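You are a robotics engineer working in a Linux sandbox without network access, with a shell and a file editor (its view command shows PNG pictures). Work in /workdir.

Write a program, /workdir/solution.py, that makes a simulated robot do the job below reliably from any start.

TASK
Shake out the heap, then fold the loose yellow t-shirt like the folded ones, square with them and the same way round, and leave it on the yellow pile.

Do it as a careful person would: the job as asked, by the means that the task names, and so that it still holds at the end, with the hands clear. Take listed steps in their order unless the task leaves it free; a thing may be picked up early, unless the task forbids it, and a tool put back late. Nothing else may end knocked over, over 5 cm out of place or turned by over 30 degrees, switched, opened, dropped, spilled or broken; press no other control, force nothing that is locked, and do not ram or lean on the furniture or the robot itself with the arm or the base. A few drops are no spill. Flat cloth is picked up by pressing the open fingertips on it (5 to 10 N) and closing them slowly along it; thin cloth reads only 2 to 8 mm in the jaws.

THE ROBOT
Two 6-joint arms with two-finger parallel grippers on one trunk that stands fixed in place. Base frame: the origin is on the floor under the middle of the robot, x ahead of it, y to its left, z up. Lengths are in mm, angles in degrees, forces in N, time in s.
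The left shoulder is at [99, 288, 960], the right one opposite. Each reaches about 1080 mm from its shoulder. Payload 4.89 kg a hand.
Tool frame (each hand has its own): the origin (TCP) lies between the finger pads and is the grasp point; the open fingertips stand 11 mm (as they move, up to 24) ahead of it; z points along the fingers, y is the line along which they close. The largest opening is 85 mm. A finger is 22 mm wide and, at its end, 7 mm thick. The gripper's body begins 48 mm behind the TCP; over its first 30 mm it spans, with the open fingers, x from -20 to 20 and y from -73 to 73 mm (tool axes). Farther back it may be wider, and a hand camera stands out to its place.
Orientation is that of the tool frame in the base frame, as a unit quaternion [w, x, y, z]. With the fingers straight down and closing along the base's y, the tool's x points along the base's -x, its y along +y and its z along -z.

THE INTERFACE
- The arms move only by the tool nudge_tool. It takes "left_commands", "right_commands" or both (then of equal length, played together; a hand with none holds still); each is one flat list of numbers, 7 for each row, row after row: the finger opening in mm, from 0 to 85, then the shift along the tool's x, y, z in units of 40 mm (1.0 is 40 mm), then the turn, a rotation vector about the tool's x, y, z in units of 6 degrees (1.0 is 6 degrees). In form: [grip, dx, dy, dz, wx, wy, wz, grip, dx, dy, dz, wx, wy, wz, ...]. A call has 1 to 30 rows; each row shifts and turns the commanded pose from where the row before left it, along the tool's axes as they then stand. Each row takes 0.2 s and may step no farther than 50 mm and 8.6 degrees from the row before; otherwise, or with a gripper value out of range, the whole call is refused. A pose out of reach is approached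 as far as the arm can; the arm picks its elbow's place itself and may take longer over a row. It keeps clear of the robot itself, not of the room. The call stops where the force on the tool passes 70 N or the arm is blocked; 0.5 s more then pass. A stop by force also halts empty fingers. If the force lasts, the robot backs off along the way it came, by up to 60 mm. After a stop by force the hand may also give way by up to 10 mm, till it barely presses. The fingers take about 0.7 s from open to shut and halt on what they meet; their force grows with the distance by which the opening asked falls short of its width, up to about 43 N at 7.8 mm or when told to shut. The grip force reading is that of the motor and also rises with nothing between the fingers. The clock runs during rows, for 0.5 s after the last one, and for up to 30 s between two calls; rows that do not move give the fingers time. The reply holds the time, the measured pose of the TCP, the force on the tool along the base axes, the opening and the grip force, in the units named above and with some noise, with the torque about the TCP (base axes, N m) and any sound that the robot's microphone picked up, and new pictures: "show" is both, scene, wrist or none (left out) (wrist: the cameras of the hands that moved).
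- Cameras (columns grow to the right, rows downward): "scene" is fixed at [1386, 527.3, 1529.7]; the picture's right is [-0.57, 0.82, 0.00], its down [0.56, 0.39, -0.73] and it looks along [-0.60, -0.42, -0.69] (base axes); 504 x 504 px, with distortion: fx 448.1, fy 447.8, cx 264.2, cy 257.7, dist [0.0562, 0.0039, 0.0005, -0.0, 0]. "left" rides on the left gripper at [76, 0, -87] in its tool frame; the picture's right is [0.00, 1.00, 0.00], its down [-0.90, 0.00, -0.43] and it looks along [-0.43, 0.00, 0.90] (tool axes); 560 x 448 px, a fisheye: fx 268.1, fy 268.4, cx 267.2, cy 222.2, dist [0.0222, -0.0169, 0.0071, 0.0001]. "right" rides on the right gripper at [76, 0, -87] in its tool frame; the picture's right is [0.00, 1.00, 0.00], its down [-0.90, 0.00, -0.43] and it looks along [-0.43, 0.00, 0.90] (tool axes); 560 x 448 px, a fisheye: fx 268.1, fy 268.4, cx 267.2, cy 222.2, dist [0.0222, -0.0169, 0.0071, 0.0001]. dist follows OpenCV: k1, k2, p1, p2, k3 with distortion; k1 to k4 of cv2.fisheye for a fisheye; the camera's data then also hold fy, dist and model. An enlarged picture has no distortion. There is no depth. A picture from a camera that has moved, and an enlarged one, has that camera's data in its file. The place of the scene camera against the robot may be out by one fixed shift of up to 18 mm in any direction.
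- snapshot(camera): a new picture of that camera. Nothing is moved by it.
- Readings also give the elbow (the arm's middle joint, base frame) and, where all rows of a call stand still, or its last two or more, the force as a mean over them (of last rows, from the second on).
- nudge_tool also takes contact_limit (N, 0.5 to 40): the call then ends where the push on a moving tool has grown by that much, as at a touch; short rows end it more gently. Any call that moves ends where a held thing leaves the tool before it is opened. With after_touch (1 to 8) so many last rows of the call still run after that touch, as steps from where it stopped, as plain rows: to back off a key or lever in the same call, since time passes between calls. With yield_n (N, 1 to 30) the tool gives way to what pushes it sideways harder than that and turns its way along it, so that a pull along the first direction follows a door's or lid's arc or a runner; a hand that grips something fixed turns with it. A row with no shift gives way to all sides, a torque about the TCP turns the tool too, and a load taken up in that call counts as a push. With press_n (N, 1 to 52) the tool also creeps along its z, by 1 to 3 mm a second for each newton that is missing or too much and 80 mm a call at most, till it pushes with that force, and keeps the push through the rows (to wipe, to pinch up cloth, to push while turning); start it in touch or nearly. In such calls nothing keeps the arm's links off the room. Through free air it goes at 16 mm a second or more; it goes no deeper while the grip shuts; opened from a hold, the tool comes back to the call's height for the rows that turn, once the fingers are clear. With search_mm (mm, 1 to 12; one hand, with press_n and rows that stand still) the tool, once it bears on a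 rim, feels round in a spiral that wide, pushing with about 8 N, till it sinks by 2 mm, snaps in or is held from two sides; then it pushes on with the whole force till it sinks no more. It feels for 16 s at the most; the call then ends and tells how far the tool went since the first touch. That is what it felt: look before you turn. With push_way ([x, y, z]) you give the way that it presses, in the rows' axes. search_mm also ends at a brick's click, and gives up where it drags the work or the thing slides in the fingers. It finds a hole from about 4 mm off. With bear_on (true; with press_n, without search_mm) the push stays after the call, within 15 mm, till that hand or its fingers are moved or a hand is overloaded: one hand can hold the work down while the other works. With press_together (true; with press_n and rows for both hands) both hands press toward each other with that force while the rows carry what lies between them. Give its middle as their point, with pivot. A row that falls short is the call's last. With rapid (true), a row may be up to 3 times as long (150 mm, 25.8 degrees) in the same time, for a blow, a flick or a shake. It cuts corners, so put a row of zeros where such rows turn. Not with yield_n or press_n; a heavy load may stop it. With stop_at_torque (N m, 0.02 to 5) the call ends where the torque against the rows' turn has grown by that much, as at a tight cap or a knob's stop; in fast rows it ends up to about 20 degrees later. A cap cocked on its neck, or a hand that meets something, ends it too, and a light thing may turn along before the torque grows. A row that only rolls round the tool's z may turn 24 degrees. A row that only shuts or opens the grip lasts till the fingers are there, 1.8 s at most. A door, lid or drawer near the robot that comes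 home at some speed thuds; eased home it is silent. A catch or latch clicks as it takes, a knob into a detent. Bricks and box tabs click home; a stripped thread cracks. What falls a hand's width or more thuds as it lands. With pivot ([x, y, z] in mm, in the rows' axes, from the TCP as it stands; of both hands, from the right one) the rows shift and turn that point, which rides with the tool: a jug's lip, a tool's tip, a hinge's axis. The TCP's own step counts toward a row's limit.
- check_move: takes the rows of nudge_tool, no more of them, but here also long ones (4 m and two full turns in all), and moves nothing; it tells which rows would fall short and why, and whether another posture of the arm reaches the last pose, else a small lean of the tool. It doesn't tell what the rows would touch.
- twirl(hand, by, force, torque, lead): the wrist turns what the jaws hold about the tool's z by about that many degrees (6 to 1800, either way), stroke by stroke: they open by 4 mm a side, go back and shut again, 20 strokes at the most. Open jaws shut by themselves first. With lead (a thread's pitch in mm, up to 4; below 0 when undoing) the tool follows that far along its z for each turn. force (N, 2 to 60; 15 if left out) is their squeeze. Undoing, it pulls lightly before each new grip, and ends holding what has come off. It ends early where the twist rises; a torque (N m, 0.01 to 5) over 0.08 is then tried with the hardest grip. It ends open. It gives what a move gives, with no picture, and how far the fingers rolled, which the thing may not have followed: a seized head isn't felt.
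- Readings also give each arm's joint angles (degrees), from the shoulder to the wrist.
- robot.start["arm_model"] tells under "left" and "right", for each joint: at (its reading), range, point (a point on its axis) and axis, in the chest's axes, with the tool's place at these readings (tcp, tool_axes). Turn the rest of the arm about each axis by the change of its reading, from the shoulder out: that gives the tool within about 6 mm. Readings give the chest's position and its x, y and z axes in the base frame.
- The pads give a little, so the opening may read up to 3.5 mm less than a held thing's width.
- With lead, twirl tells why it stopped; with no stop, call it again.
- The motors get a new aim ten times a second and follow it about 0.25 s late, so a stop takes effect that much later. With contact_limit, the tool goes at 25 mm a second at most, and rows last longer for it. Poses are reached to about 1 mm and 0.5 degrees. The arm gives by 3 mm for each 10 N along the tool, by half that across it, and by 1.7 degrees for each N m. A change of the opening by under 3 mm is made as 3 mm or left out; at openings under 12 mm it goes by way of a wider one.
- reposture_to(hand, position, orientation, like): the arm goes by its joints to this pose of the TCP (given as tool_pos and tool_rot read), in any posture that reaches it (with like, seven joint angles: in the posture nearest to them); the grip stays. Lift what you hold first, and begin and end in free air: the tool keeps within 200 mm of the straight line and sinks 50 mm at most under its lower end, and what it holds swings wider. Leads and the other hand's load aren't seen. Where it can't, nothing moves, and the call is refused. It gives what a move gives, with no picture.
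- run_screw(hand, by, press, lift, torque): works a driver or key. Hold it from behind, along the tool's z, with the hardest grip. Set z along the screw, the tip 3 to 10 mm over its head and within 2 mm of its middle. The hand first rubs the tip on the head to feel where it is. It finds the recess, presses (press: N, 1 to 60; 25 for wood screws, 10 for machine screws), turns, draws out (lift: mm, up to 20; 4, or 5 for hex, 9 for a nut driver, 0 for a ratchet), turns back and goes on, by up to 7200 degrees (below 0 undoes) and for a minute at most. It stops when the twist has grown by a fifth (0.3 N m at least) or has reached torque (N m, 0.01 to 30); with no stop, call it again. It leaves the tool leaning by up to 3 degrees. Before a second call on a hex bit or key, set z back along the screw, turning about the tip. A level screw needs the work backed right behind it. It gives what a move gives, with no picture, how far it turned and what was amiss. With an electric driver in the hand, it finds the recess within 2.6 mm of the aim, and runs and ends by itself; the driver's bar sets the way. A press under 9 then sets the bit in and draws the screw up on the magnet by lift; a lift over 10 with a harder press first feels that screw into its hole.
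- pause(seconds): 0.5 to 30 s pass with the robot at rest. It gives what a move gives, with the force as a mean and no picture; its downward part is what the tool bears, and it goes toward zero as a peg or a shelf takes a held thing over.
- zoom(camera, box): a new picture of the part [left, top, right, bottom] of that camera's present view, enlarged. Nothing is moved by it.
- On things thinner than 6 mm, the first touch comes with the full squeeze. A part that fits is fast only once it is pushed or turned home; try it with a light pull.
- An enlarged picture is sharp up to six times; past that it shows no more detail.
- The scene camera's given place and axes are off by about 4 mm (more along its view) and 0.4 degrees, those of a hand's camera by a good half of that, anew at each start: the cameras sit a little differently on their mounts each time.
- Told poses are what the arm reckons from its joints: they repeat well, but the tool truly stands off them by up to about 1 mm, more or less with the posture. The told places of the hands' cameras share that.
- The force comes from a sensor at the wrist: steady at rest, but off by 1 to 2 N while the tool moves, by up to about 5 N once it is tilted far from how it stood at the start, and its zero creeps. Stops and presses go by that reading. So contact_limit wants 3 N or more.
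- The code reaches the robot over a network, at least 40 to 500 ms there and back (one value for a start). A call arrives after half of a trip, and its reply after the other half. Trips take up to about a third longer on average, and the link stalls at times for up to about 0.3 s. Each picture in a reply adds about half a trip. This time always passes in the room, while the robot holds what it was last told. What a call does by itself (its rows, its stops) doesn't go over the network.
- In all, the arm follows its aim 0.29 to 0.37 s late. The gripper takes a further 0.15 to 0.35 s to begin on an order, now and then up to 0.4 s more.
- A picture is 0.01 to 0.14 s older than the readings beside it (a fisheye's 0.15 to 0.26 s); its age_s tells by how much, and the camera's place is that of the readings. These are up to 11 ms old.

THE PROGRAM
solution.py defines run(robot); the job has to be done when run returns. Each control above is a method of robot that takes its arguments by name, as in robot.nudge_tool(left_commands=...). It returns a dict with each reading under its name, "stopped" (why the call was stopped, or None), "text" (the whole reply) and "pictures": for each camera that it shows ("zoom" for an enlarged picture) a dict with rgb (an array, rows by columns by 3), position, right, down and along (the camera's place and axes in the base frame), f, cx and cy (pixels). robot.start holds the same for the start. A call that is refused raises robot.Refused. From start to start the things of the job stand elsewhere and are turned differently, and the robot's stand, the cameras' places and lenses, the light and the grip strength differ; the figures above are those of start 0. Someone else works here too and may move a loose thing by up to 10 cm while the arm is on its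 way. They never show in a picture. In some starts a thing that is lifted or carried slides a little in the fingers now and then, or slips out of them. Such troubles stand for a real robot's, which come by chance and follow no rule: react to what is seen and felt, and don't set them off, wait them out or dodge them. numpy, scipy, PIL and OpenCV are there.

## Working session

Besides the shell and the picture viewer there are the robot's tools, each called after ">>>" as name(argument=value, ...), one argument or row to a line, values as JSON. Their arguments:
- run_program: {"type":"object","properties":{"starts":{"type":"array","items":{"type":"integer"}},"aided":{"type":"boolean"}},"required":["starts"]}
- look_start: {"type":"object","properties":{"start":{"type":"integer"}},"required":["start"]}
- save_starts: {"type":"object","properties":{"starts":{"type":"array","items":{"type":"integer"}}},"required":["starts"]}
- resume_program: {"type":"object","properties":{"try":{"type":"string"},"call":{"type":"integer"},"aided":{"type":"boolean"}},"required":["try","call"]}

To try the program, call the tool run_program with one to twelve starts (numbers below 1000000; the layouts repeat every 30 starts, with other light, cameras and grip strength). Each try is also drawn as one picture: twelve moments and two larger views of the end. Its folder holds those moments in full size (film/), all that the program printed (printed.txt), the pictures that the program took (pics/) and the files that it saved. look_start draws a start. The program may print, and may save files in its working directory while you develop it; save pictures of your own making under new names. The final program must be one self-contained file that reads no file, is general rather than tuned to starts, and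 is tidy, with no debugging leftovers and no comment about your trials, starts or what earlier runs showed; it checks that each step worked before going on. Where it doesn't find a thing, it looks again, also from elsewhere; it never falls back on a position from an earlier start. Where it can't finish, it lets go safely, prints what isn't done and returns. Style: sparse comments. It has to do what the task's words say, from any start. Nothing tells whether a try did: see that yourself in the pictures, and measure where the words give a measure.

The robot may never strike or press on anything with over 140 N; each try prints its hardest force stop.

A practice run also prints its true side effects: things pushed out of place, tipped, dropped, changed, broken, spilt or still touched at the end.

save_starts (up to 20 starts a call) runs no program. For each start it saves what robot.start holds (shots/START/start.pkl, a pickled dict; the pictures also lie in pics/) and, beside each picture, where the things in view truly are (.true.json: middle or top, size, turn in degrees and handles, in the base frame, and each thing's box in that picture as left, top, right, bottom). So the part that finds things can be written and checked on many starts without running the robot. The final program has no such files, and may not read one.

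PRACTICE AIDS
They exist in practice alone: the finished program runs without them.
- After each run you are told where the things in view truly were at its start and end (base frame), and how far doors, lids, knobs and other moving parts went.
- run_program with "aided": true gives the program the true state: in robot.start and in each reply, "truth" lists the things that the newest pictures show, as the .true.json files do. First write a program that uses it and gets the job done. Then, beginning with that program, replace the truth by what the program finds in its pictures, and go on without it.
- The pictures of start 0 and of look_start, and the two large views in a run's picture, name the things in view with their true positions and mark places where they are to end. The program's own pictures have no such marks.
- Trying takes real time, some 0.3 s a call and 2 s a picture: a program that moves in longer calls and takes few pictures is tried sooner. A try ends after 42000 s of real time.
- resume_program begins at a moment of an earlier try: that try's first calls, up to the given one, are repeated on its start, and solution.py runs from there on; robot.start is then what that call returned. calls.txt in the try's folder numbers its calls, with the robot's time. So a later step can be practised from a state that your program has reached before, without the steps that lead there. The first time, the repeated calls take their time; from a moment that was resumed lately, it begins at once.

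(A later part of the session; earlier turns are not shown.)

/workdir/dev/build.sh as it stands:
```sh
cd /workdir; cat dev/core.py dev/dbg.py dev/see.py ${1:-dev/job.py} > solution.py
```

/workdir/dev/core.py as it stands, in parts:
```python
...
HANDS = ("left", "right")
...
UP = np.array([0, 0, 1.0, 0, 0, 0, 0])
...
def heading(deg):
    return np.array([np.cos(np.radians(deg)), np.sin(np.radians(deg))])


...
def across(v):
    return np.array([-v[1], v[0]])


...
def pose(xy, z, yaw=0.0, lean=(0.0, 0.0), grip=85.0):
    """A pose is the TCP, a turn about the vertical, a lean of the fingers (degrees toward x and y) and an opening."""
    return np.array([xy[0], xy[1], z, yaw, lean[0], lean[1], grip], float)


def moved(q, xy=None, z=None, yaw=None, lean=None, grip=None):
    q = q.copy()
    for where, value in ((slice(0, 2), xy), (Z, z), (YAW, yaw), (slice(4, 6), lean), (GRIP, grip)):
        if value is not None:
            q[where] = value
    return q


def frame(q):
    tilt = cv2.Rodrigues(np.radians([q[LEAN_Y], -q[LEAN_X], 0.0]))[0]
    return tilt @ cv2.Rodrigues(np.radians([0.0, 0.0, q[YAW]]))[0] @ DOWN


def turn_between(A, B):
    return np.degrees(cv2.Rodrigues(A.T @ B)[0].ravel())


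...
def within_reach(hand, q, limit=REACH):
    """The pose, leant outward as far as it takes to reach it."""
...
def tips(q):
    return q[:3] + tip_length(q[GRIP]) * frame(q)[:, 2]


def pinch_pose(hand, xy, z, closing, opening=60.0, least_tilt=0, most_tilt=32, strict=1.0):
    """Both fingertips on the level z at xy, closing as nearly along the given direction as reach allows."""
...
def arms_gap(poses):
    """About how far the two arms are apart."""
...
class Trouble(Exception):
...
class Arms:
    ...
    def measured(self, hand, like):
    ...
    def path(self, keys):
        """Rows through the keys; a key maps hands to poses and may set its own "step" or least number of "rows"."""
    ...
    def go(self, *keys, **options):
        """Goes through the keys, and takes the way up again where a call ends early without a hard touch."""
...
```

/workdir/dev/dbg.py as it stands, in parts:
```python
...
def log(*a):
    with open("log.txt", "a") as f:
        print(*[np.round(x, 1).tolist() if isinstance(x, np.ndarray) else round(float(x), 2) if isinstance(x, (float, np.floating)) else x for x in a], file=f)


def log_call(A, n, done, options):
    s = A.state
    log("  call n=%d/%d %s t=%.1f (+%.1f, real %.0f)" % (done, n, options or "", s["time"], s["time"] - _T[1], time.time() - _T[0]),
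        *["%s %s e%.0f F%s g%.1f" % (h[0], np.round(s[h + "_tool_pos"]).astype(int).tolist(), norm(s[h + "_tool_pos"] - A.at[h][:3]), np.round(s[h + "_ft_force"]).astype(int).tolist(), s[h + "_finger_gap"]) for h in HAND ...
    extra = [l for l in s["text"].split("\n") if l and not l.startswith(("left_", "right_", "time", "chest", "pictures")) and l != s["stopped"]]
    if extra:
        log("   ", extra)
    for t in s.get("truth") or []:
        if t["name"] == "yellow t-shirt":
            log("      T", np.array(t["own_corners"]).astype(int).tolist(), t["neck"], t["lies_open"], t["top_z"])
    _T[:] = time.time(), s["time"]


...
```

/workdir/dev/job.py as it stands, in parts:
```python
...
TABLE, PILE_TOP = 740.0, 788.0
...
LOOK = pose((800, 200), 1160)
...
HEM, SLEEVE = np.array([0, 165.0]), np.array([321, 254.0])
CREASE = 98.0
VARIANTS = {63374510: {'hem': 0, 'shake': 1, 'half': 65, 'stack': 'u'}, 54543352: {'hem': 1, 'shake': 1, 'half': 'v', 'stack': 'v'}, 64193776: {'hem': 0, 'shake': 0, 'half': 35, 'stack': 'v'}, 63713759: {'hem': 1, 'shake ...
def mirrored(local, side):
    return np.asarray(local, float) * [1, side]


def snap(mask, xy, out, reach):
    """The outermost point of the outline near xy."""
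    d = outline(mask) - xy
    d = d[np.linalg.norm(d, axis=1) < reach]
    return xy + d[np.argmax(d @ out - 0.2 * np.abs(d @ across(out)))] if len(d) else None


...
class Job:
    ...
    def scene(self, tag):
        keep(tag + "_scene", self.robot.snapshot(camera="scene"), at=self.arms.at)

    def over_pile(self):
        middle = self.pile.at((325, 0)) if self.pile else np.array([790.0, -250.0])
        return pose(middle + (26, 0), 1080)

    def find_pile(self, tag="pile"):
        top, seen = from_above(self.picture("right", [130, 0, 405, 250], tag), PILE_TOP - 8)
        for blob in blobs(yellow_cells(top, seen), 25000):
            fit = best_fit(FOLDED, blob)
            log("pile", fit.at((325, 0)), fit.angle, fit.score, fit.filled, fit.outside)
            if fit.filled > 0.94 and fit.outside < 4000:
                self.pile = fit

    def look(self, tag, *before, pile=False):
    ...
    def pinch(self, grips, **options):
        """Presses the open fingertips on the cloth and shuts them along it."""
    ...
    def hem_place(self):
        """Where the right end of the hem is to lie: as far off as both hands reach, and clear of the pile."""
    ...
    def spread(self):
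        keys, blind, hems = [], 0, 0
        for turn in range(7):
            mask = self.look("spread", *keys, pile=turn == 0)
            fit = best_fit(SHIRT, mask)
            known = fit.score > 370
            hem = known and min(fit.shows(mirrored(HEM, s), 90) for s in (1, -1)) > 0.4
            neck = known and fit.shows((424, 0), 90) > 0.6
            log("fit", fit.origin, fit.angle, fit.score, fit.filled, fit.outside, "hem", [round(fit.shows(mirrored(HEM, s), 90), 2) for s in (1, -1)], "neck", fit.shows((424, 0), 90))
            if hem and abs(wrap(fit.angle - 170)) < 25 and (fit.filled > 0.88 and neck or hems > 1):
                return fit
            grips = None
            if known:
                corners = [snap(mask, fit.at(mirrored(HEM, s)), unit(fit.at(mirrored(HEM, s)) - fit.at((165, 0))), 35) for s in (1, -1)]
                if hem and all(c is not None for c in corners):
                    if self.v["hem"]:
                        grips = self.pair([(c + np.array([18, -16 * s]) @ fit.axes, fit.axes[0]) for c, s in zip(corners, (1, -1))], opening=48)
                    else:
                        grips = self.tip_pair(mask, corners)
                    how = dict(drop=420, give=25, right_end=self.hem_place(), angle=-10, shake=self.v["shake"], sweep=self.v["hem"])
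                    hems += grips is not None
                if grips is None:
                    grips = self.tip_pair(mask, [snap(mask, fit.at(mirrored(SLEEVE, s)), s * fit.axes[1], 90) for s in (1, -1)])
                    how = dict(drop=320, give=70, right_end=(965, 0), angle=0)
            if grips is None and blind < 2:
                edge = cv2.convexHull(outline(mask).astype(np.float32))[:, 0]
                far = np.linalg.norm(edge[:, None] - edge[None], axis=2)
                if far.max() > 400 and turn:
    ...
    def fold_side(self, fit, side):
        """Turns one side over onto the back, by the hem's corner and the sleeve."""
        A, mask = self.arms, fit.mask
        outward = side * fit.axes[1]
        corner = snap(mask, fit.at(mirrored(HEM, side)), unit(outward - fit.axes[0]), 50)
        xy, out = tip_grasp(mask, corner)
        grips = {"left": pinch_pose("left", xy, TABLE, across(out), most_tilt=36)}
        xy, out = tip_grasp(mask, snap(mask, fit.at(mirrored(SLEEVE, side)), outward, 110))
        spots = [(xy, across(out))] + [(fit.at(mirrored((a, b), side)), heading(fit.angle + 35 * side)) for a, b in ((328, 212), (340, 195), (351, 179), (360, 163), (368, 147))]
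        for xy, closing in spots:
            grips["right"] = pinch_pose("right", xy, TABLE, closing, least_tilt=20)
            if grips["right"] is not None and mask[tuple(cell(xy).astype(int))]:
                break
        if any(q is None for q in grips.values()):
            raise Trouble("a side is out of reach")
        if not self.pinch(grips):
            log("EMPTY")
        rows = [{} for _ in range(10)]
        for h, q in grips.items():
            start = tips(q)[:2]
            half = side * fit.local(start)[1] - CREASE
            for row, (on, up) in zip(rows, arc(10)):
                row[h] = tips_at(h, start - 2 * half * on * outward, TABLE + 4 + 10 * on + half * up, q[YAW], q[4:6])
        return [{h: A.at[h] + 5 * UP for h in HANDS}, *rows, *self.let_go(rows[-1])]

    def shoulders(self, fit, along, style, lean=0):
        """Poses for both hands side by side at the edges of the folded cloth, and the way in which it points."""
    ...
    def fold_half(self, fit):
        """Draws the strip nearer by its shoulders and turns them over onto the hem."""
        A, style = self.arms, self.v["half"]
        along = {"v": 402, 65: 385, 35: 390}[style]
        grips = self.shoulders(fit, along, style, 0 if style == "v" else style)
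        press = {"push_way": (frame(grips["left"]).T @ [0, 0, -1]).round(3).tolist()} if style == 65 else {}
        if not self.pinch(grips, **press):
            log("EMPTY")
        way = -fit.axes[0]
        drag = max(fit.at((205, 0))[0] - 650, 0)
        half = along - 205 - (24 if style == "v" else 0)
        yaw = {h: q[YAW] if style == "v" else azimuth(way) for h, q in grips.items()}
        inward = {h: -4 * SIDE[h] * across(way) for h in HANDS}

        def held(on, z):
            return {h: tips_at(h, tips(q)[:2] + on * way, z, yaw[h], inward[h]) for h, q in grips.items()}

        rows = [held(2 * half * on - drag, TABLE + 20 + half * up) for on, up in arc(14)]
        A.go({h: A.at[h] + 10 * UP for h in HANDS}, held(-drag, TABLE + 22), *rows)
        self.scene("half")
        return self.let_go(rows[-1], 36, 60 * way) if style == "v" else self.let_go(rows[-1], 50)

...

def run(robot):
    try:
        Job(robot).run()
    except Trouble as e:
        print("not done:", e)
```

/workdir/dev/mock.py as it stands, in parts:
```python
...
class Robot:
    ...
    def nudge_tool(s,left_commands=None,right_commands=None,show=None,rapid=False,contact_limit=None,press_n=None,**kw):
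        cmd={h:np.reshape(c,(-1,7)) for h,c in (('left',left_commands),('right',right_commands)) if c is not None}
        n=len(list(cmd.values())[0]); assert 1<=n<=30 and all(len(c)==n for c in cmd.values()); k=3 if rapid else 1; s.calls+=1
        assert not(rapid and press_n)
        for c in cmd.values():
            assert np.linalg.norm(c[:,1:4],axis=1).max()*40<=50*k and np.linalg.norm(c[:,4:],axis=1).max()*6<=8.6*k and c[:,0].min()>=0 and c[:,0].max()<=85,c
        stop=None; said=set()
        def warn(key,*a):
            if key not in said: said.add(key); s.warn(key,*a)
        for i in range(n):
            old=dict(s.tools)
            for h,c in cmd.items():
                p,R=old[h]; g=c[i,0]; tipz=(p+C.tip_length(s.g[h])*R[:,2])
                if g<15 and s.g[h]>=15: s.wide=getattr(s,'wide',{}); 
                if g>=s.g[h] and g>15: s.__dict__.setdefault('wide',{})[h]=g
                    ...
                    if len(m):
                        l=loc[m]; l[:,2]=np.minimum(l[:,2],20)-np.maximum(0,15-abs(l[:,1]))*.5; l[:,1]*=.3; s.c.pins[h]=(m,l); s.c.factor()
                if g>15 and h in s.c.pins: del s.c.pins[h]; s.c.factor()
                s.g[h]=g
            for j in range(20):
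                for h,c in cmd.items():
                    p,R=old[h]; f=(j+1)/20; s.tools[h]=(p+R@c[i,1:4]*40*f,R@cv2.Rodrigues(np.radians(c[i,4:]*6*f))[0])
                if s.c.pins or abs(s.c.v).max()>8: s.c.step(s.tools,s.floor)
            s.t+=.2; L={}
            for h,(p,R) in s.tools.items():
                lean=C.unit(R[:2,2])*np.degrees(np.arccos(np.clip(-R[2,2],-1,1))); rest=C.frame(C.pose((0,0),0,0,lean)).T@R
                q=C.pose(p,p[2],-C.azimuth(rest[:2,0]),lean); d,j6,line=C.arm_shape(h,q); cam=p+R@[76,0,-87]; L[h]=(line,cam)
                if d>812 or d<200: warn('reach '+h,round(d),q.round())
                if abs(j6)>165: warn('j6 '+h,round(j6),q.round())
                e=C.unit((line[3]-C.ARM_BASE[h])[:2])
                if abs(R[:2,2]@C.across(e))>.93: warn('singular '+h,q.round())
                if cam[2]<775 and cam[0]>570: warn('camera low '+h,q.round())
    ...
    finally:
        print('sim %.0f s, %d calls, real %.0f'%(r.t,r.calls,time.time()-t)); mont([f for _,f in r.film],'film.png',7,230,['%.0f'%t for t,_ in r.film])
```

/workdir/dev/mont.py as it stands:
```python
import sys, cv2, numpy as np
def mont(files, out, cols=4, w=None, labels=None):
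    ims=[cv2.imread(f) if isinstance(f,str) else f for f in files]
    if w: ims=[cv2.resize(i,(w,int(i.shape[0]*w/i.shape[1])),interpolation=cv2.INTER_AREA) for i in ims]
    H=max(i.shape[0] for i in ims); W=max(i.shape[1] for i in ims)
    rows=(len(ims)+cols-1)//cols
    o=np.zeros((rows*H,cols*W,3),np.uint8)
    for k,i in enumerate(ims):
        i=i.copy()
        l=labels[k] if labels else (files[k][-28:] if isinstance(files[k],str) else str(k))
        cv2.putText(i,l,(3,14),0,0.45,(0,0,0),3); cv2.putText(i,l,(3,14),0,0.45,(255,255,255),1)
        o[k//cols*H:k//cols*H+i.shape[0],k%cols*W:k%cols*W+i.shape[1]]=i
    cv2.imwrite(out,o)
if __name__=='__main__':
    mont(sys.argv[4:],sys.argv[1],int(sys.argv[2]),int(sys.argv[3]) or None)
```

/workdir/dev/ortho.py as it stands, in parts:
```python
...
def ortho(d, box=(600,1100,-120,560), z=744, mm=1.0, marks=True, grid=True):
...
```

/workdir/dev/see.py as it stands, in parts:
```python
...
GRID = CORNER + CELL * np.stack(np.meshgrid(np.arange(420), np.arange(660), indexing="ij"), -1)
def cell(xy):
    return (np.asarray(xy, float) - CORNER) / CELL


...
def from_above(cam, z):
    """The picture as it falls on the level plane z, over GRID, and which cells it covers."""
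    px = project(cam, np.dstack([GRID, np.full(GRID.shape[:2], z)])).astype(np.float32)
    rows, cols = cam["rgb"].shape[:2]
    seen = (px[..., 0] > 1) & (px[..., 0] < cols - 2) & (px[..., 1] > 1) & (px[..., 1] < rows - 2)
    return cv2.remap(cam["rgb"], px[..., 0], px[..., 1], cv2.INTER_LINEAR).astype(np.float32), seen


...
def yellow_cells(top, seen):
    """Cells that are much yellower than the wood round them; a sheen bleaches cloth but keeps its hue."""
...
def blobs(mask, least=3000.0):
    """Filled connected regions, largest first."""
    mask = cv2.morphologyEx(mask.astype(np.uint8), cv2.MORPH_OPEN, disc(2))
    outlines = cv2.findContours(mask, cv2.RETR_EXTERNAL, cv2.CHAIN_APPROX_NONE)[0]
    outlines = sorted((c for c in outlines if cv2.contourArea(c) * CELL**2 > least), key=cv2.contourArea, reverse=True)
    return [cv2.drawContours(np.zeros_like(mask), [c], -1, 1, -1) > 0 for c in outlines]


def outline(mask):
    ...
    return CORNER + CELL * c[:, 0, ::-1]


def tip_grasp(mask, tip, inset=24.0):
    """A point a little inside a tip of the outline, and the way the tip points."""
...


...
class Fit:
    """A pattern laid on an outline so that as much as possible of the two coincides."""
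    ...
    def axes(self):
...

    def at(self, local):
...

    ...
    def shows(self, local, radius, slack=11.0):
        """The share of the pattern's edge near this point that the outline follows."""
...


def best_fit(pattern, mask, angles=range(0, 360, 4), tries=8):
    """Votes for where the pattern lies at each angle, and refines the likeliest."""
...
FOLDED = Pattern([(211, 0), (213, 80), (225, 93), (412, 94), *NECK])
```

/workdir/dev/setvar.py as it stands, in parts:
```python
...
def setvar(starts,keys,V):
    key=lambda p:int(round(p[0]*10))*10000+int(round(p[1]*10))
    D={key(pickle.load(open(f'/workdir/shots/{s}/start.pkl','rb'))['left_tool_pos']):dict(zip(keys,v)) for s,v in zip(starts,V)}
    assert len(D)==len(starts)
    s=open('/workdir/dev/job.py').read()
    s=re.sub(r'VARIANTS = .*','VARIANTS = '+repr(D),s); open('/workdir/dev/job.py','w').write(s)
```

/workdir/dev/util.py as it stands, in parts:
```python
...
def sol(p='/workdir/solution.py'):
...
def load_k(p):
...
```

View /workdir/mockrun/1/film.png

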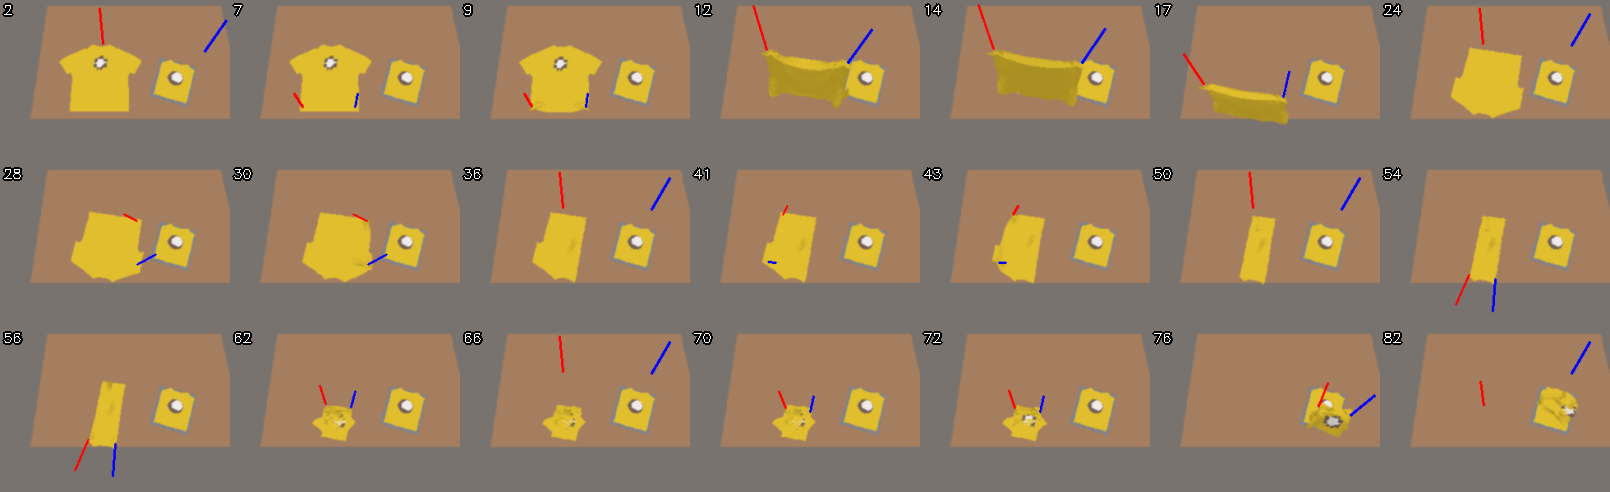

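```bash
cd /workdir; python - <<'E'
s=open('/workdir/dev/job.py').read()
s=s.replace('CREASE = 98.0','CREASE = 114.0')
a=s.index('        grips = {"left": pinch_pose("left", xy, TABLE, across(out), most_tilt=36)}'); b=s.index('        if not self.pinch(grips):\n            log("EMPTY")\n        rows = [{} for _')
s=s[:a]+'''        lefts = [pinch_pose("left", xy, TABLE, across(out), most_tilt=36, strict=strict) for strict in (1, 0.2)]
        xy, out = tip_grasp(mask, snap(mask, fit.at(mirrored(SLEEVE, side)), outward, 110))
        spots = [(xy, across(out))] + [(fit.at(mirrored(p, side)), heading(fit.angle + 35 * side)) for p in np.linspace((328, 212), (372, 140), 6)]
        rights = (pinch_pose("right", xy, TABLE, closing, least_tilt=tilt) for xy, closing in spots if mask[tuple(cell(xy).astype(int))] for tilt in (20, 32))
        options = ({"left": p, "right": q} for q in rights for p in lefts if p is not None and q is not None)
        grips = next((g for g in options if min(arms_gap(g), arms_gap({h: q + 70 * UP for h, q in g.items()})) > 18), None)
        if grips is None:
            raise Trouble("a side is out of reach")
'''+s[b:]
s=s.replace('half = along - 205 - (24 if style == "v" else 0)','half = {"v": 168, 65: 177, 35: 169}[style]')
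open('/workdir/dev/job.py','w').write(s)
s=open('/workdir/dev/mock.py').read()
s=s.replace("        stop=None; said=set()","        stop=None; said=set(); s.__dict__.setdefault('trace',[]).append((round(s.t,1),[{h:(p.copy(),R.copy()) for h,(p,R) in s.tools.items()}]))")
s=s.replace("            s.t+=.2; L={}","            s.t+=.2; L={}; s.trace[-1][1].append({h:(p.copy(),R.copy()) for h,(p,R) in s.tools.items()})")
s=s.replace("        print('sim %.0f s","        pickle.dump(r.trace,open('trace.pkl','wb')); print('sim %.0f s")
open('/workdir/dev/mock.py','w').write(s)
E
sh dev/build.sh
for s in 0 1 2 3 7 5; do echo == $s; FLAT=640,240,0,1 timeout 550 python dev/mock.py $s 1$s 2>&1 | tail -30; grep -v "call n\|  T \|PIC\|^pile" mockrun/1$s/log.txt | cut -c1-220 | tail -9; done;  python dev/mock.py 0 1
```

```text
== 0
sim 82 s, 21 calls, real 7
span 297.9 287.89
fit [1042.4, 145.7] 169.95 705.12 0.92 1308.0 hem [0.42, 0.43] neck 1.0
pinch left [976.2, 15.2, 760.3, -54.0, 18.8, -25.9, 60.0] right [694.5, 21.2, 760.3, 75.4, 5.0, 19.4, 60.0]
fit [1039.2, 141.8] 170.41 473.7 0.69 400.0 [[-164.0, 89.0], [-166.0, 91.0], [-167.0, 85.0], [-200.0, 86.0], [-172.0, 83.0]]
pinch left [1023.6, 291.5, 760.3, -4.6, 19.9, -1.6, 60.0] right [711.1, 360.4, 760.3, 45.4, 22.5, 22.8, 60.0]
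fit [1041.3, 170.2] 173.18 749.82 0.94 544.0 [[-94.0, 94.0], [-95.0, 94.0], [-95.0, 92.0], [-93.0, 92.0], [-93.0, 92.0]]
pinch left [651.4, 291.3, 755.9, -12.8, 63.4, -14.4, 60.0] right [633.9, 144.9, 755.9, -0.8, 65.0, -0.9, 60.0]
fit [769.0, 200.6] 353.29 235.16 0.85 5264.0
pinch left [834.1, 282.8, 760.6, -6.7, -0.5, -4.0, 60.0] right [809.5, 74.1, 760.6, -6.7, 0.5, 4.0, 60.0]
== 1
not done: a side is out of reach
sim 72 s, 21 calls, real 7
fit [1055.9, 136.6] 169.98 669.59 0.88 1200.0 hem [0.31, 0.34] neck 1.0
step ['left', 'right'] {'drop': 320, 'give': 70, 'right_end': (965, 0), 'angle': 0}
pinch left [773.3, 366.2, 758.3, 83.5, 0.0, 0.0, 60.0] right [709.9, 17.3, 758.3, 75.6, 0.0, 0.0, 60.0]
span 354.63 405.1
fit [683.0, 201.6] -0.68 609.0 0.69 1316.0 hem [1.0, 1.0] neck 0.0
step ['left', 'right'] {'drop': 420, 'give': 25, 'right_end': array([991.71025539,   0.        ]), 'angle': -10, 'shake': 1, 'sweep': 1}
pinch left [703.8, 349.8, 760.5, -90.7, -0.0, -0.0, 48.0] right [702.2, 53.8, 760.5, 89.3, 0.0, 0.0, 48.0]
span 299.21 284.19
fit [1054.6, 131.2] 170.01 1370.52 1.0 2084.0 hem [1.0, 1.0] neck 1.0
== 2
sim 84 s, 21 calls, real 8
span 297.9 287.84
fit [1047.7, 135.6] 169.95 877.03 0.95 1304.0 hem [0.42, 0.43] neck 1.0
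pinch left [979.8, 6.3, 760.1, -54.5, 20.9, -29.3, 60.0] right [703.0, -11.7, 760.3, 66.8, 7.9, 18.4, 60.0]
fit [1046.9, 134.2] 170.8 553.99 0.71 396.0 [[-165.0, 108.0], [-166.0, 103.0], [-166.0, 84.0], [-222.0, 83.0], [-172.0, 82.0]]
pinch left [1029.8, 283.1, 760.3, -3.8, 20.0, -1.3, 60.0] right [717.3, 350.6, 760.3, 45.8, 22.3, 22.9, 60.0]
fit [1039.4, 166.6] 173.75 512.22 0.93 2812.0 [[-97.0, 116.0], [-93.0, 108.0], [-92.0, 94.0], [-123.0, 93.0], [-91.0, 92.0]]
pinch left [649.3, 282.3, 760.2, -12.2, 34.2, -7.4, 60.0] right [633.3, 136.9, 760.2, -0.2, 35.0, -0.2, 60.0]
fit [750.8, 201.2] 352.06 472.04 0.87 228.0
pinch left [827.4, 265.3, 761.3, -97.9, -0.8, -5.9, 48.0] right [806.1, 113.0, 761.3, 82.1, 0.8, 5.9, 48.0]
== 3
not done: the shirt would not lie flat
sim 147 s, 46 calls, real 14
span 430.81 443.3
fit [687.4, 203.8] 0.75 621.96 0.69 2576.0 hem [1.0, 1.0] neck 0.0
step ['left', 'right'] {'drop': 420, 'give': 25, 'right_end': array([987.13753025,  10.        ]), 'angle': -10, 'shake': 0, 'sweep': 1}
pinch left [706.2, 352.2, 760.5, -89.3, 0.0, -0.0, 48.0] right [707.8, 56.2, 760.5, 90.7, -0.0, 0.0, 48.0]
span 299.1 289.22
fit [1051.4, 144.1] 169.89 812.22 0.9 1332.0 hem [0.33, 0.31] neck 0.88
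step ['left', 'right'] {'drop': 320, 'give': 70, 'right_end': (965, 0), 'angle': 0}
pinch left [780.9, 424.0, 758.3, -87.8, 0.0, -0.0, 60.0] right [705.9, 23.3, 758.3, 75.9, 0.0, 0.0, 60.0]
span 410.8 423.3
== 7
not done: a side is out of reach
sim 81 s, 24 calls, real 6
pinch left [775.3, 366.2, 758.3, 83.5, 0.0, 0.0, 60.0] right [709.7, 19.3, 758.3, 76.2, 0.0, 0.0, 60.0]
span 353.1 413.1
fit [683.9, 205.0] -0.51 611.82 0.69 840.0 hem [1.0, 1.0] neck 0.0
step ['left', 'right'] {'drop': 420, 'give': 25, 'right_end': array([991.71025539,   0.        ]), 'angle': -10, 'shake': 0, 'sweep': 1}
pinch left [703.9, 351.8, 760.5, -90.5, -0.0, -0.0, 48.0] right [702.1, 55.8, 760.5, 89.5, 0.0, 0.0, 48.0]
span 299.1 284.17
fit [1022.2, 138.4] 169.7 433.69 0.84 5156.0 hem [1.0, 1.0] neck 0.0
pinch left [972.3, 3.3, 760.3, -54.3, 18.7, -26.0, 60.0] right [690.8, -9.9, 760.3, 52.5, 12.2, 15.9, 60.0]
fit [1018.7, 141.4] 171.17 283.49 0.64 2312.0 [[-166.0, 116.0], [-164.0, 104.0], [-205.0, 87.0], [-218.0, 85.0], [-99.0, -54.0]]
== 5
not done: the shirt would not lie flat
sim 150 s, 45 calls, real 11
span 295.2 290.16
fit [1075.9, 132.0] 170.12 1038.1 0.92 1628.0 hem [0.33, 0.31] neck 1.0
step ['left', 'right'] {'drop': 320, 'give': 70, 'right_end': (965, 0), 'angle': 0}
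pinch left [805.1, 412.0, 758.3, -87.4, 0.0, -0.0, 60.0] right [726.6, -41.6, 758.3, 69.1, 0.0, 0.0, 60.0]
span 463.48 457.0
fit [670.9, 221.6] 1.59 640.85 0.7 3028.0 hem [1.0, 1.0] neck 0.0
step ['left', 'right'] {'drop': 420, 'give': 25, 'right_end': array([991.71025539,   0.        ]), 'angle': -10, 'shake': 1, 'sweep': 1}
pinch left [686.4, 368.5, 760.5, -88.4, 0.0, -0.0, 48.0] right [695.5, 74.5, 760.5, 91.6, -0.0, 0.0, 48.0]
span 297.34 282.39
not done: the shirt would not lie flat
sim 128 s, 36 calls, real 11
```

```bash
cd /workdir; python - <<'E'
s=open('/workdir/dev/job.py').read()
s=s.replace('min(fit.shows(mirrored(HEM, s), 90) for s in (1, -1)) > 0.4','min(fit.shows(mirrored(HEM, s), 90, 26) for s in (1, -1)) > 0.5')
s=s.replace('[round(fit.shows(mirrored(HEM, s), 90), 2)','[round(fit.shows(mirrored(HEM, s), 90, 26), 2)')
s=s.replace('neck = known and fit.shows((424, 0), 90) > 0.6','neck = known and fit.shows((424, 0), 90, 16) > 0.5')
s=s.replace('fit.filled > 0.88 and neck','fit.filled > 0.85 and neck')
s=s.replace('lefts = [pinch_pose("left", xy, TABLE, across(out), most_tilt=36, strict=strict) for strict in (1, 0.2)]','lefts = [pinch_pose("left", xy + on * fit.axes[0], TABLE, across(out), most_tilt=36, strict=strict) for on in (0, 15, 30, 50) for strict in (1, 0.2)]')
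s=s.replace('right_end=self.hem_place(),','right_end=self.hem_place() - 18 * self.v["hem"] * heading(-10),')
s=s.replace('fit.axes[0]), 35) for s','fit.axes[0]), 45) for s').replace('fit.at((165, 0))), 35)','fit.at((165, 0))), 45)')
open('/workdir/dev/job.py','w').write(s)
E
sh dev/build.sh
for s in 0 1 3 7 5 8; do echo == $s; FLAT=640,240,0,1 timeout 550 python dev/mock.py $s 1$s 2>&1 | tail -30; grep -v "call n\|  T \|PIC\|^pile" mockrun/1$s/log.txt | cut -c1-220 | tail -8; done
```

```text
== 0
sim 82 s, 21 calls, real 6
fit [1042.4, 145.7] 169.95 705.12 0.92 1308.0 hem [1.0, 1.0] neck 1.0
pinch left [976.2, 15.2, 760.3, -54.0, 18.8, -25.9, 60.0] right [694.5, 21.2, 760.3, 75.4, 5.0, 19.4, 60.0]
fit [1039.2, 141.8] 170.41 473.7 0.69 400.0 [[-164.0, 89.0], [-166.0, 91.0], [-167.0, 85.0], [-200.0, 86.0], [-172.0, 83.0]]
pinch left [1023.6, 291.5, 760.3, -4.6, 19.9, -1.6, 60.0] right [711.1, 360.4, 760.3, 45.4, 22.5, 22.8, 60.0]
fit [1041.3, 170.2] 173.18 749.82 0.94 544.0 [[-94.0, 94.0], [-95.0, 94.0], [-95.0, 92.0], [-93.0, 92.0], [-93.0, 92.0]]
pinch left [651.4, 291.3, 755.9, -12.8, 63.4, -14.4, 60.0] right [633.9, 144.9, 755.9, -0.8, 65.0, -0.9, 60.0]
fit [769.0, 200.6] 353.29 235.16 0.85 5264.0
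pinch left [834.1, 282.8, 760.6, -6.7, -0.5, -4.0, 60.0] right [809.5, 74.1, 760.6, -6.7, 0.5, 4.0, 60.0]
== 1
sim 176 s, 48 calls, real 20
fit [1037.0, 135.0] 169.88 1203.14 0.98 1628.0 hem [1.0, 1.0] neck 1.0
pinch left [987.6, 0.1, 760.1, -48.8, 23.7, -27.1, 60.0] right [693.5, 9.4, 760.3, 78.7, 3.9, 19.6, 60.0]
fit [1030.5, 126.9] 169.79 840.93 0.73 724.0 [[-164.0, 92.0], [-167.0, 87.0], [-165.0, 85.0], [-243.0, 85.0], [-180.0, 85.0]]
pinch left [1032.8, 274.2, 760.3, -7.5, 19.8, -2.6, 60.0] right [716.0, 361.7, 760.3, 44.8, 22.7, 22.5, 60.0]
fit [1033.9, 158.8] 172.58 651.1 0.89 524.0 [[-69.0, 96.0], [-71.0, 94.0], [-72.0, 93.0], [-83.0, 92.0], [-92.0, 92.0]]
pinch left [645.0, 285.0, 761.3, -97.4, -0.8, -5.9, 48.0] right [625.8, 138.0, 761.3, 82.6, 0.8, 5.9, 48.0]
fit [734.3, 197.2] 353.05 414.51 0.85 32.0
pinch left [809.4, 259.2, 761.3, -96.9, -0.7, -6.0, 48.0] right [791.4, 112.0, 761.3, 83.1, 0.7, 6.0, 48.0]
== 3
sim 127 s, 35 calls, real 10
fit [1035.6, 144.7] 169.9 867.45 0.94 1272.0 hem [1.0, 1.0] neck 0.57
pinch left [968.4, 14.4, 760.4, -48.5, 18.6, -21.0, 60.0] right [689.0, -1.7, 760.3, 66.7, 7.9, 18.4, 60.0]
fit [1034.3, 141.2] 170.7 584.05 0.69 276.0 [[-165.0, 85.0], [-164.0, 86.0], [-165.0, 84.0], [-245.0, 84.0], [-179.0, 81.0]]
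pinch left [1019.3, 290.5, 760.1, -2.5, 16.0, -0.7, 60.0] right [705.1, 358.1, 760.3, 45.7, 22.3, 22.9, 60.0]
fit [1021.4, 174.7] 173.81 568.24 0.91 1116.0 [[-94.0, 94.0], [-91.0, 92.0], [-94.0, 92.0], [-124.0, 92.0], [-90.0, 82.0]]
pinch left [630.2, 291.4, 755.9, -12.2, 63.5, -13.7, 60.0] right [614.3, 144.8, 755.9, -0.2, 65.0, -0.2, 60.0]
fit [765.0, 204.0] 346.52 520.66 0.98 2404.0
pinch left [837.5, 270.5, 760.6, -13.5, -0.9, -3.9, 60.0] right [802.1, 123.0, 760.6, -13.5, 0.9, 3.9, 60.0]
== 7
sim 86 s, 22 calls, real 7
fit [1037.9, 140.1] 170.07 706.46 0.92 1308.0 hem [1.0, 1.0] neck 1.0
pinch left [970.3, 9.4, 760.3, -54.3, 18.7, -26.0, 60.0] right [690.2, 15.2, 760.3, 76.4, 4.7, 19.4, 60.0]
fit [1034.9, 136.6] 170.78 472.67 0.69 420.0 [[-164.0, 90.0], [-165.0, 91.0], [-166.0, 83.0], [-200.0, 83.0], [-172.0, 84.0]]
pinch left [1019.0, 285.0, 760.1, -3.7, 16.0, -1.0, 60.0] right [706.1, 353.9, 760.4, 45.8, 19.5, 20.1, 60.0]
fit [1031.9, 165.2] 173.33 694.23 0.93 52.0 [[-97.0, 97.0], [-95.0, 95.0], [-95.0, 90.0], [-93.0, 92.0], [-93.0, 91.0]]
pinch left [641.4, 286.3, 761.3, -96.7, -0.7, -6.0, 48.0] right [624.1, 139.0, 761.3, 83.3, 0.7, 6.0, 48.0]
fit [735.3, 198.3] 353.98 548.74 0.91 80.0
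pinch left [797.7, 265.7, 760.6, -6.0, -0.4, -4.0, 60.0] right [782.4, 120.0, 760.6, -6.0, 0.4, 4.0, 60.0]
== 5
sim 131 s, 35 calls, real 14
fit [1037.7, 136.0] 169.91 1251.88 0.99 2624.0 hem [1.0, 1.0] neck 1.0
pinch left [987.6, 0.1, 760.1, -48.8, 23.7, -27.1, 60.0] right [689.2, -11.8, 760.3, 66.1, 8.1, 18.3, 60.0]
fit [1035.4, 131.2] 170.33 842.06 0.73 820.0 [[-165.0, 85.0], [-165.0, 85.0], [-165.0, 85.0], [-243.0, 92.0], [-179.0, 85.0]]
pinch left [1035.4, 278.6, 760.4, -8.1, 23.8, -3.4, 60.0] right [708.3, 351.0, 760.4, 45.3, 19.7, 19.9, 60.0]
fit [1038.8, 161.2] 173.41 775.37 0.97 2088.0 [[-93.0, 93.0], [-92.0, 93.0], [-94.0, 91.0], [-118.0, 99.0], [-92.0, 92.0]]
pinch left [649.5, 280.0, 760.2, -12.6, 34.2, -7.6, 60.0] right [632.7, 134.7, 760.2, -0.6, 35.0, -0.4, 60.0]
fit [762.2, 190.8] 352.8 472.91 0.84 144.0
pinch left [825.8, 256.1, 760.6, -7.2, -0.5, -4.0, 60.0] right [807.5, 110.7, 760.6, -7.2, 0.5, 4.0, 60.0]
== 8
sim 85 s, 21 calls, real 6
fit [1047.2, 135.1] 169.69 779.37 0.93 1292.0 hem [1.0, 1.0] neck 1.0
pinch left [979.8, 6.3, 760.1, -54.5, 20.9, -29.3, 60.0] right [700.2, 11.2, 760.3, 76.3, 4.7, 19.4, 60.0]
fit [1044.6, 132.7] 170.45 553.87 0.7 528.0 [[-164.0, 86.0], [-165.0, 85.0], [-166.0, 84.0], [-222.0, 85.0], [-176.0, 84.0]]
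pinch left [1028.0, 282.7, 760.3, -2.9, 20.0, -1.0, 60.0] right [716.3, 351.0, 760.3, 45.4, 22.4, 22.8, 60.0]
fit [1032.7, 165.6] 173.4 631.06 0.93 872.0 [[-90.0, 93.0], [-92.0, 91.0], [-93.0, 93.0], [-121.0, 94.0], [-90.0, 93.0]]
pinch left [642.1, 283.0, 755.9, -12.6, 63.4, -14.2, 60.0] right [625.1, 136.5, 755.9, -0.6, 65.0, -0.7, 60.0]
fit [755.5, 195.2] 352.3 570.13 0.93 464.0
pinch left [831.8, 259.6, 761.3, -97.7, -0.8, -5.9, 48.0] right [812.0, 112.6, 761.3, 82.3, 0.8, 5.9, 48.0]
```

```bash
cd /workdir; python - <<'E'
import pickle,numpy as np
from scipy.spatial.transform import Rotation as Rot
calls=[]
for run,sel in (('10',slice(0,None)),('11',slice(-12,None)),('13',slice(-12,None)),('17',slice(-5,None)),('15',slice(-19,None)),('1',slice(1,16))):
    T=pickle.load(open(f'/workdir/mockrun/{run}/trace.pkl','rb'))[sel]
    for t,rows in T:
        if len(rows)<10: continue
        rows=rows[::2]+[rows[-1]]
        calls.append((f'{run}@{t}',[[np.r_[r[h][0],Rot.from_matrix(r[h][1]).as_rotvec()].round(4).tolist() for h in ('left','right')] for r in rows]))
print(len(calls))
open('/workdir/dev/dry.py','w').write(open('/workdir/dev/job.py').read().split('def run(robot):')[0]+'''
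CALLS=%r
def check(J,name,rows):
    cmd={}
    for k,h in enumerate(HANDS):
        p,R=J.arms.at[h][:3],frame(J.arms.at[h]); flat=[]
        for r in rows:
            p2,R2=np.array(r[k][:3]),cv2.Rodrigues(np.array(r[k][3:]))[0]
            flat+=[60,*(R.T@(p2-p)/40),*(turn_between(R,R2)/6)]; p,R=p2,R2
        cmd[h+"_commands"]=[float(v) for v in flat]
    try: log(name,len(rows),J.robot.check_move(**cmd)["text"].replace("\\n"," | ")[:700])
    except J.robot.Refused as e: log(name,"refused",str(e))
def run(robot):
    J=Job(robot); A=J.arms
    A.go({"left":LOOK,"right":J.over_pile()}); J.find_pile(); J.look("heap",pile=True)
    for name,rows in CALLS: check(J,name,rows)
    P=lambda q:[*q[:3],*cv2.Rodrigues(frame(q))[0].ravel()]
    L=pose((975,438),775,0,(15,0)); q=np.array([705.7, 303.4, 760.3, -5.9, 31.8, -3.3, 60.0])
    check(J,"old",[[P(L),P(pose((640,120),1200,10,(8,12)))]]+[[P(L),P(within_reach("right",q+z*UP))] for z in (150,110,60,14,0)])
    class F: pass
    for style in (65,35,"v",0):
        f=Fit.__new__(Fit); f.origin=np.array([1020.,-50]); f.angle=170.; f.mask=np.zeros(GRID.shape[:2],bool)
        g=J.shoulders(f,390,style,0 if style=="v" else style)
        J.pinch(g,**({"push_way": (frame(g["left"]).T @ [0, 0, -1]).round(3).tolist()} if style == 65 else {}))
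        log("tips",[tips(A.measured(h,A.at[h])) for h in HANDS],[A.at[h] for h in HANDS])
        J.scene(str(style))
        A.go({h:moved(A.at[h]+40*UP,grip=60) for h in HANDS})
'''%calls)
E
sh dev/build.sh dev/dry.py
```

```text
60
```

>>> run_program(
  starts=[2],
  aided=true,
)

```text
start 2: the program crashed; ended at 6 s after 5 calls; force stops 0; side effects: none; picture: runs/008_start2/film.png
truly, at the start (base frame, mm): yellow pile top [826.0, -170.0, 808.0], turned -104.0 degrees; yellow t-shirt middle [794.0, 331.0, 772.0], its own corners (two of the hem, then the upper outer ends) [[879.0, 346.0, 742.0], [802.0, 327.0, 741.0], [746.0, 429.0, 741.0], [851.0, 257.0, 741.0]], the middle of its top edge [704.0, 358.0, 742.0], 21% lying open; folded yellow t-shirt middle [793.0, -280.0, 777.0], turned -103.0 degrees; folded yellow t-shirt middle [803.0, -280.0, 756.0], turned -106.0 degrees; shirt board middle [799.0, -276.0, 743.0], turned -104.0 degrees
truly, at the end (base frame, mm): yellow pile top [826.0, -170.0, 808.0], turned -104.0 degrees; yellow t-shirt middle [794.0, 331.0, 772.0], its own corners (two of the hem, then the upper outer ends) [[879.0, 346.0, 742.0], [802.0, 327.0, 741.0], [746.0, 429.0, 741.0], [851.0, 257.0, 741.0]], the middle of its top edge [704.0, 358.0, 742.0], 21% lying open; folded yellow t-shirt middle [793.0, -280.0, 777.0], turned -103.0 degrees; folded yellow t-shirt middle [803.0, -280.0, 756.0], turned -106.0 degrees; shirt board middle [799.0, -276.0, 743.0], turned -104.0 degrees
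Traceback (most recent call last):
  File "solution.py", line 809, in run
    A.go({"left":LOOK,"right":J.over_pile()}); J.find_pile(); J.look("heap",pile=True)
                                                              ~~~~~~^^^^^^^^^^^^^^^^^^
  File "solution.py", line 544, in look
    foot = self.pile.at([(a, b) for a in (198, 452) for b in (-108, 108)])
           ^^^^^^^^^^^^
AttributeError: 'NoneType' object has no attribute 'at'
```

```bash
cd /workdir; cat runs/008_start2/log.txt | cut -c1-250; cat > /tmp/p.py <<'E'
import sys; sys.path.insert(0,'/workdir/dev')
from util import *
from ortho import ortho
S=sol()
d=load_k('/workdir/runs/008_start2/k01_pile.pkl')
im,P=ortho(d,(620,980,-460,-100),780,0.6,grid=False)
top,seen=S.from_above(d['cam'],780)
b=S.blobs(S.yellow_cells(top,seen),25000)[0]
F=S.best_fit(S.FOLDED,b)
im2=im.copy()
for p in S.outline(b): cv2.circle(im2,P(p),1,(255,0,0),-1)
for p in F.at(S.FOLDED.pts): cv2.circle(im2,P(p),1,(0,0,255),-1)
mont([d['cam']['rgb'][...,::-1].copy(),im,im2],'/workdir/view/a.png',3,600,None)
E
python /tmp/p.py
```

```text
  call n=7/7  t=2.9 (+2.9, real 10) l [800, 200, 1161] e1 F[1, 0, 0] g85.3 r [816, -249, 1081] e2 F[0, -1, -1] g85.3 
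    ["left joints allow a turn about the tool's z of: [180.0, -160.0]", "right joints allow a turn about the tool's z of: [170.0, -170.0]"]
      T [[879, 346, 742], [802, 327, 741], [746, 429, 741], [851, 257, 741]] [704.0, 358.0, 742.0] 0.21 848.0
PIC 1 pile t=None ([[879, 346, 742], [802, 327, 741], [746, 429, 741], [851, 257, 741]], [704.0, 358.0, 742.0], 0.21, 848.0)
pile [793.6, -280.7] -12.7 712.79 0.93 0.0
  call n=1/1  t=4.9 (+2.0, real 9) l [800, 200, 1160] e0 F[0, 1, 0] g85.3 r [816, -250, 1080] e1 F[0, -1, -1] g85.3 
    ["left joints allow a turn about the tool's z of: [180.0, -160.0]", "right joints allow a turn about the tool's z of: [170.0, -170.0]"]
      T [[879, 346, 742], [802, 327, 741], [746, 429, 741], [851, 257, 741]] [704.0, 358.0, 742.0] 0.21 848.0
PIC 2 pile t=None ([[879, 346, 742], [802, 327, 741], [746, 429, 741], [851, 257, 741]], [704.0, 358.0, 742.0], 0.21, 848.0)
pile [793.9, -280.6] -12.7 713.94 0.94 0.0
PIC 3 heap t=None ([[879, 346, 742], [802, 327, 741], [746, 429, 741], [851, 257, 741]], [704.0, 358.0, 742.0], 0.21, 848.0)
```

View /workdir/view/a.png

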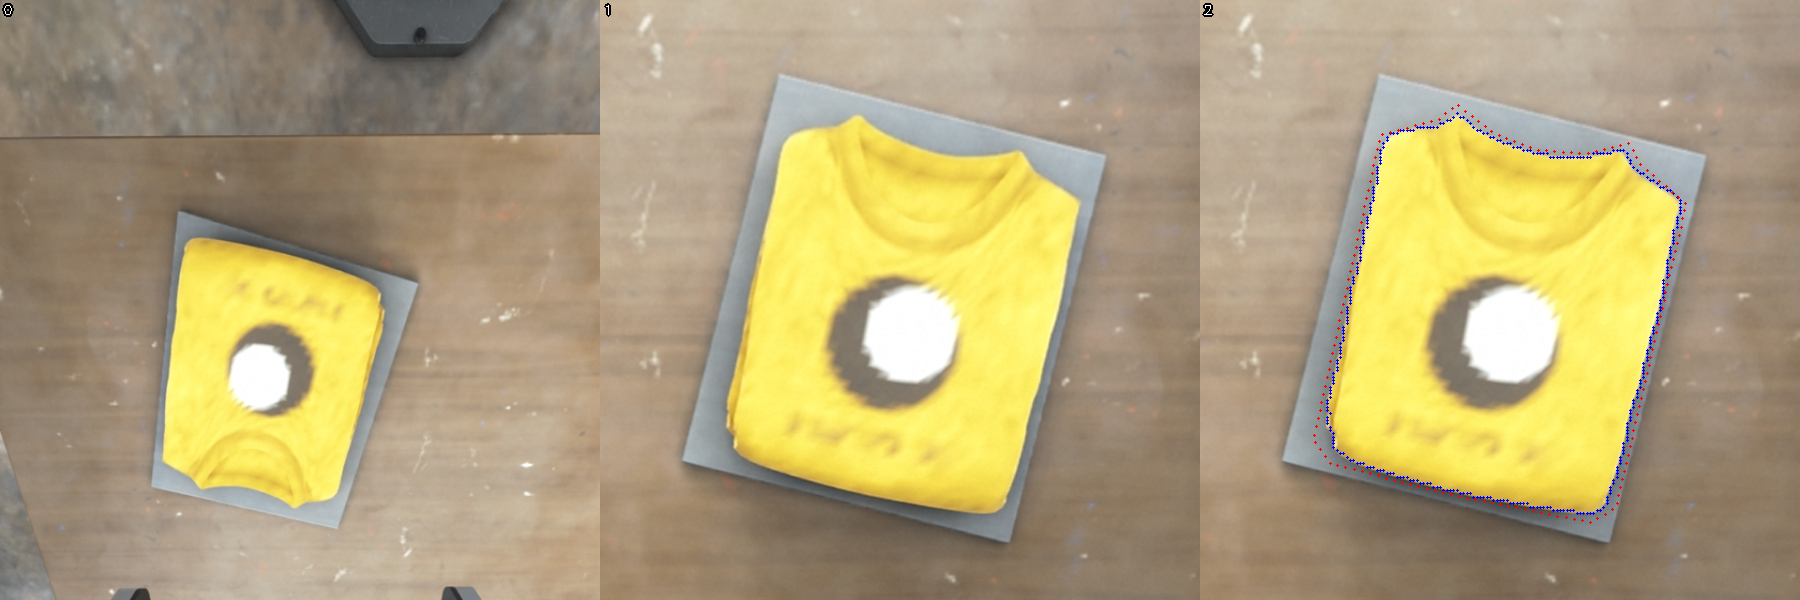

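```bash
cd /workdir; sed -i 's/PILE_TOP - 8)/PILE_TOP - 14)/; s/fit.filled > 0.94 and fit.outside < 4000/fit.filled > 0.88 and fit.outside < 4000/' dev/job.py dev/dry.py; sed -i 's/FOLDED = .*/FOLDED = Pattern([(211, 0), (215, 80), (225, 91), (412, 93), *NECK])/' dev/see.py; sed -i 's/("left_", "right_", "time"/("left_", "right_", "left joints allow", "right joints allow", "time"/' dev/dbg.py; sh dev/build.sh dev/dry.py
```

```text
(no output)
```

>>> run_program(
  starts=[2],
  aided=true,
)

```text
start 2: the program ran to its end; ended at 42 s after 83 calls; force stops 0; side effects: none; picture: runs/009_start2/film.png
truly, at the start (base frame, mm): yellow pile top [826.0, -170.0, 808.0], turned -104.0 degrees; yellow t-shirt middle [794.0, 331.0, 772.0], its own corners (two of the hem, then the upper outer ends) [[879.0, 346.0, 742.0], [802.0, 327.0, 741.0], [746.0, 429.0, 741.0], [851.0, 257.0, 741.0]], the middle of its top edge [704.0, 358.0, 742.0], 21% lying open; folded yellow t-shirt middle [793.0, -280.0, 777.0], turned -103.0 degrees; folded yellow t-shirt middle [803.0, -280.0, 756.0], turned -106.0 degrees; shirt board middle [799.0, -276.0, 743.0], turned -104.0 degrees
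truly, at the end (base frame, mm): yellow pile top [826.0, -170.0, 808.0], turned -104.0 degrees; yellow t-shirt middle [794.0, 331.0, 772.0], its own corners (two of the hem, then the upper outer ends) [[879.0, 346.0, 742.0], [802.0, 327.0, 741.0], [746.0, 429.0, 741.0], [851.0, 257.0, 741.0]], the middle of its top edge [704.0, 358.0, 742.0], 21% lying open; folded yellow t-shirt middle [793.0, -280.0, 777.0], turned -103.0 degrees; folded yellow t-shirt middle [803.0, -280.0, 756.0], turned -106.0 degrees; shirt board middle [799.0, -276.0, 743.0], turned -104.0 degrees
```

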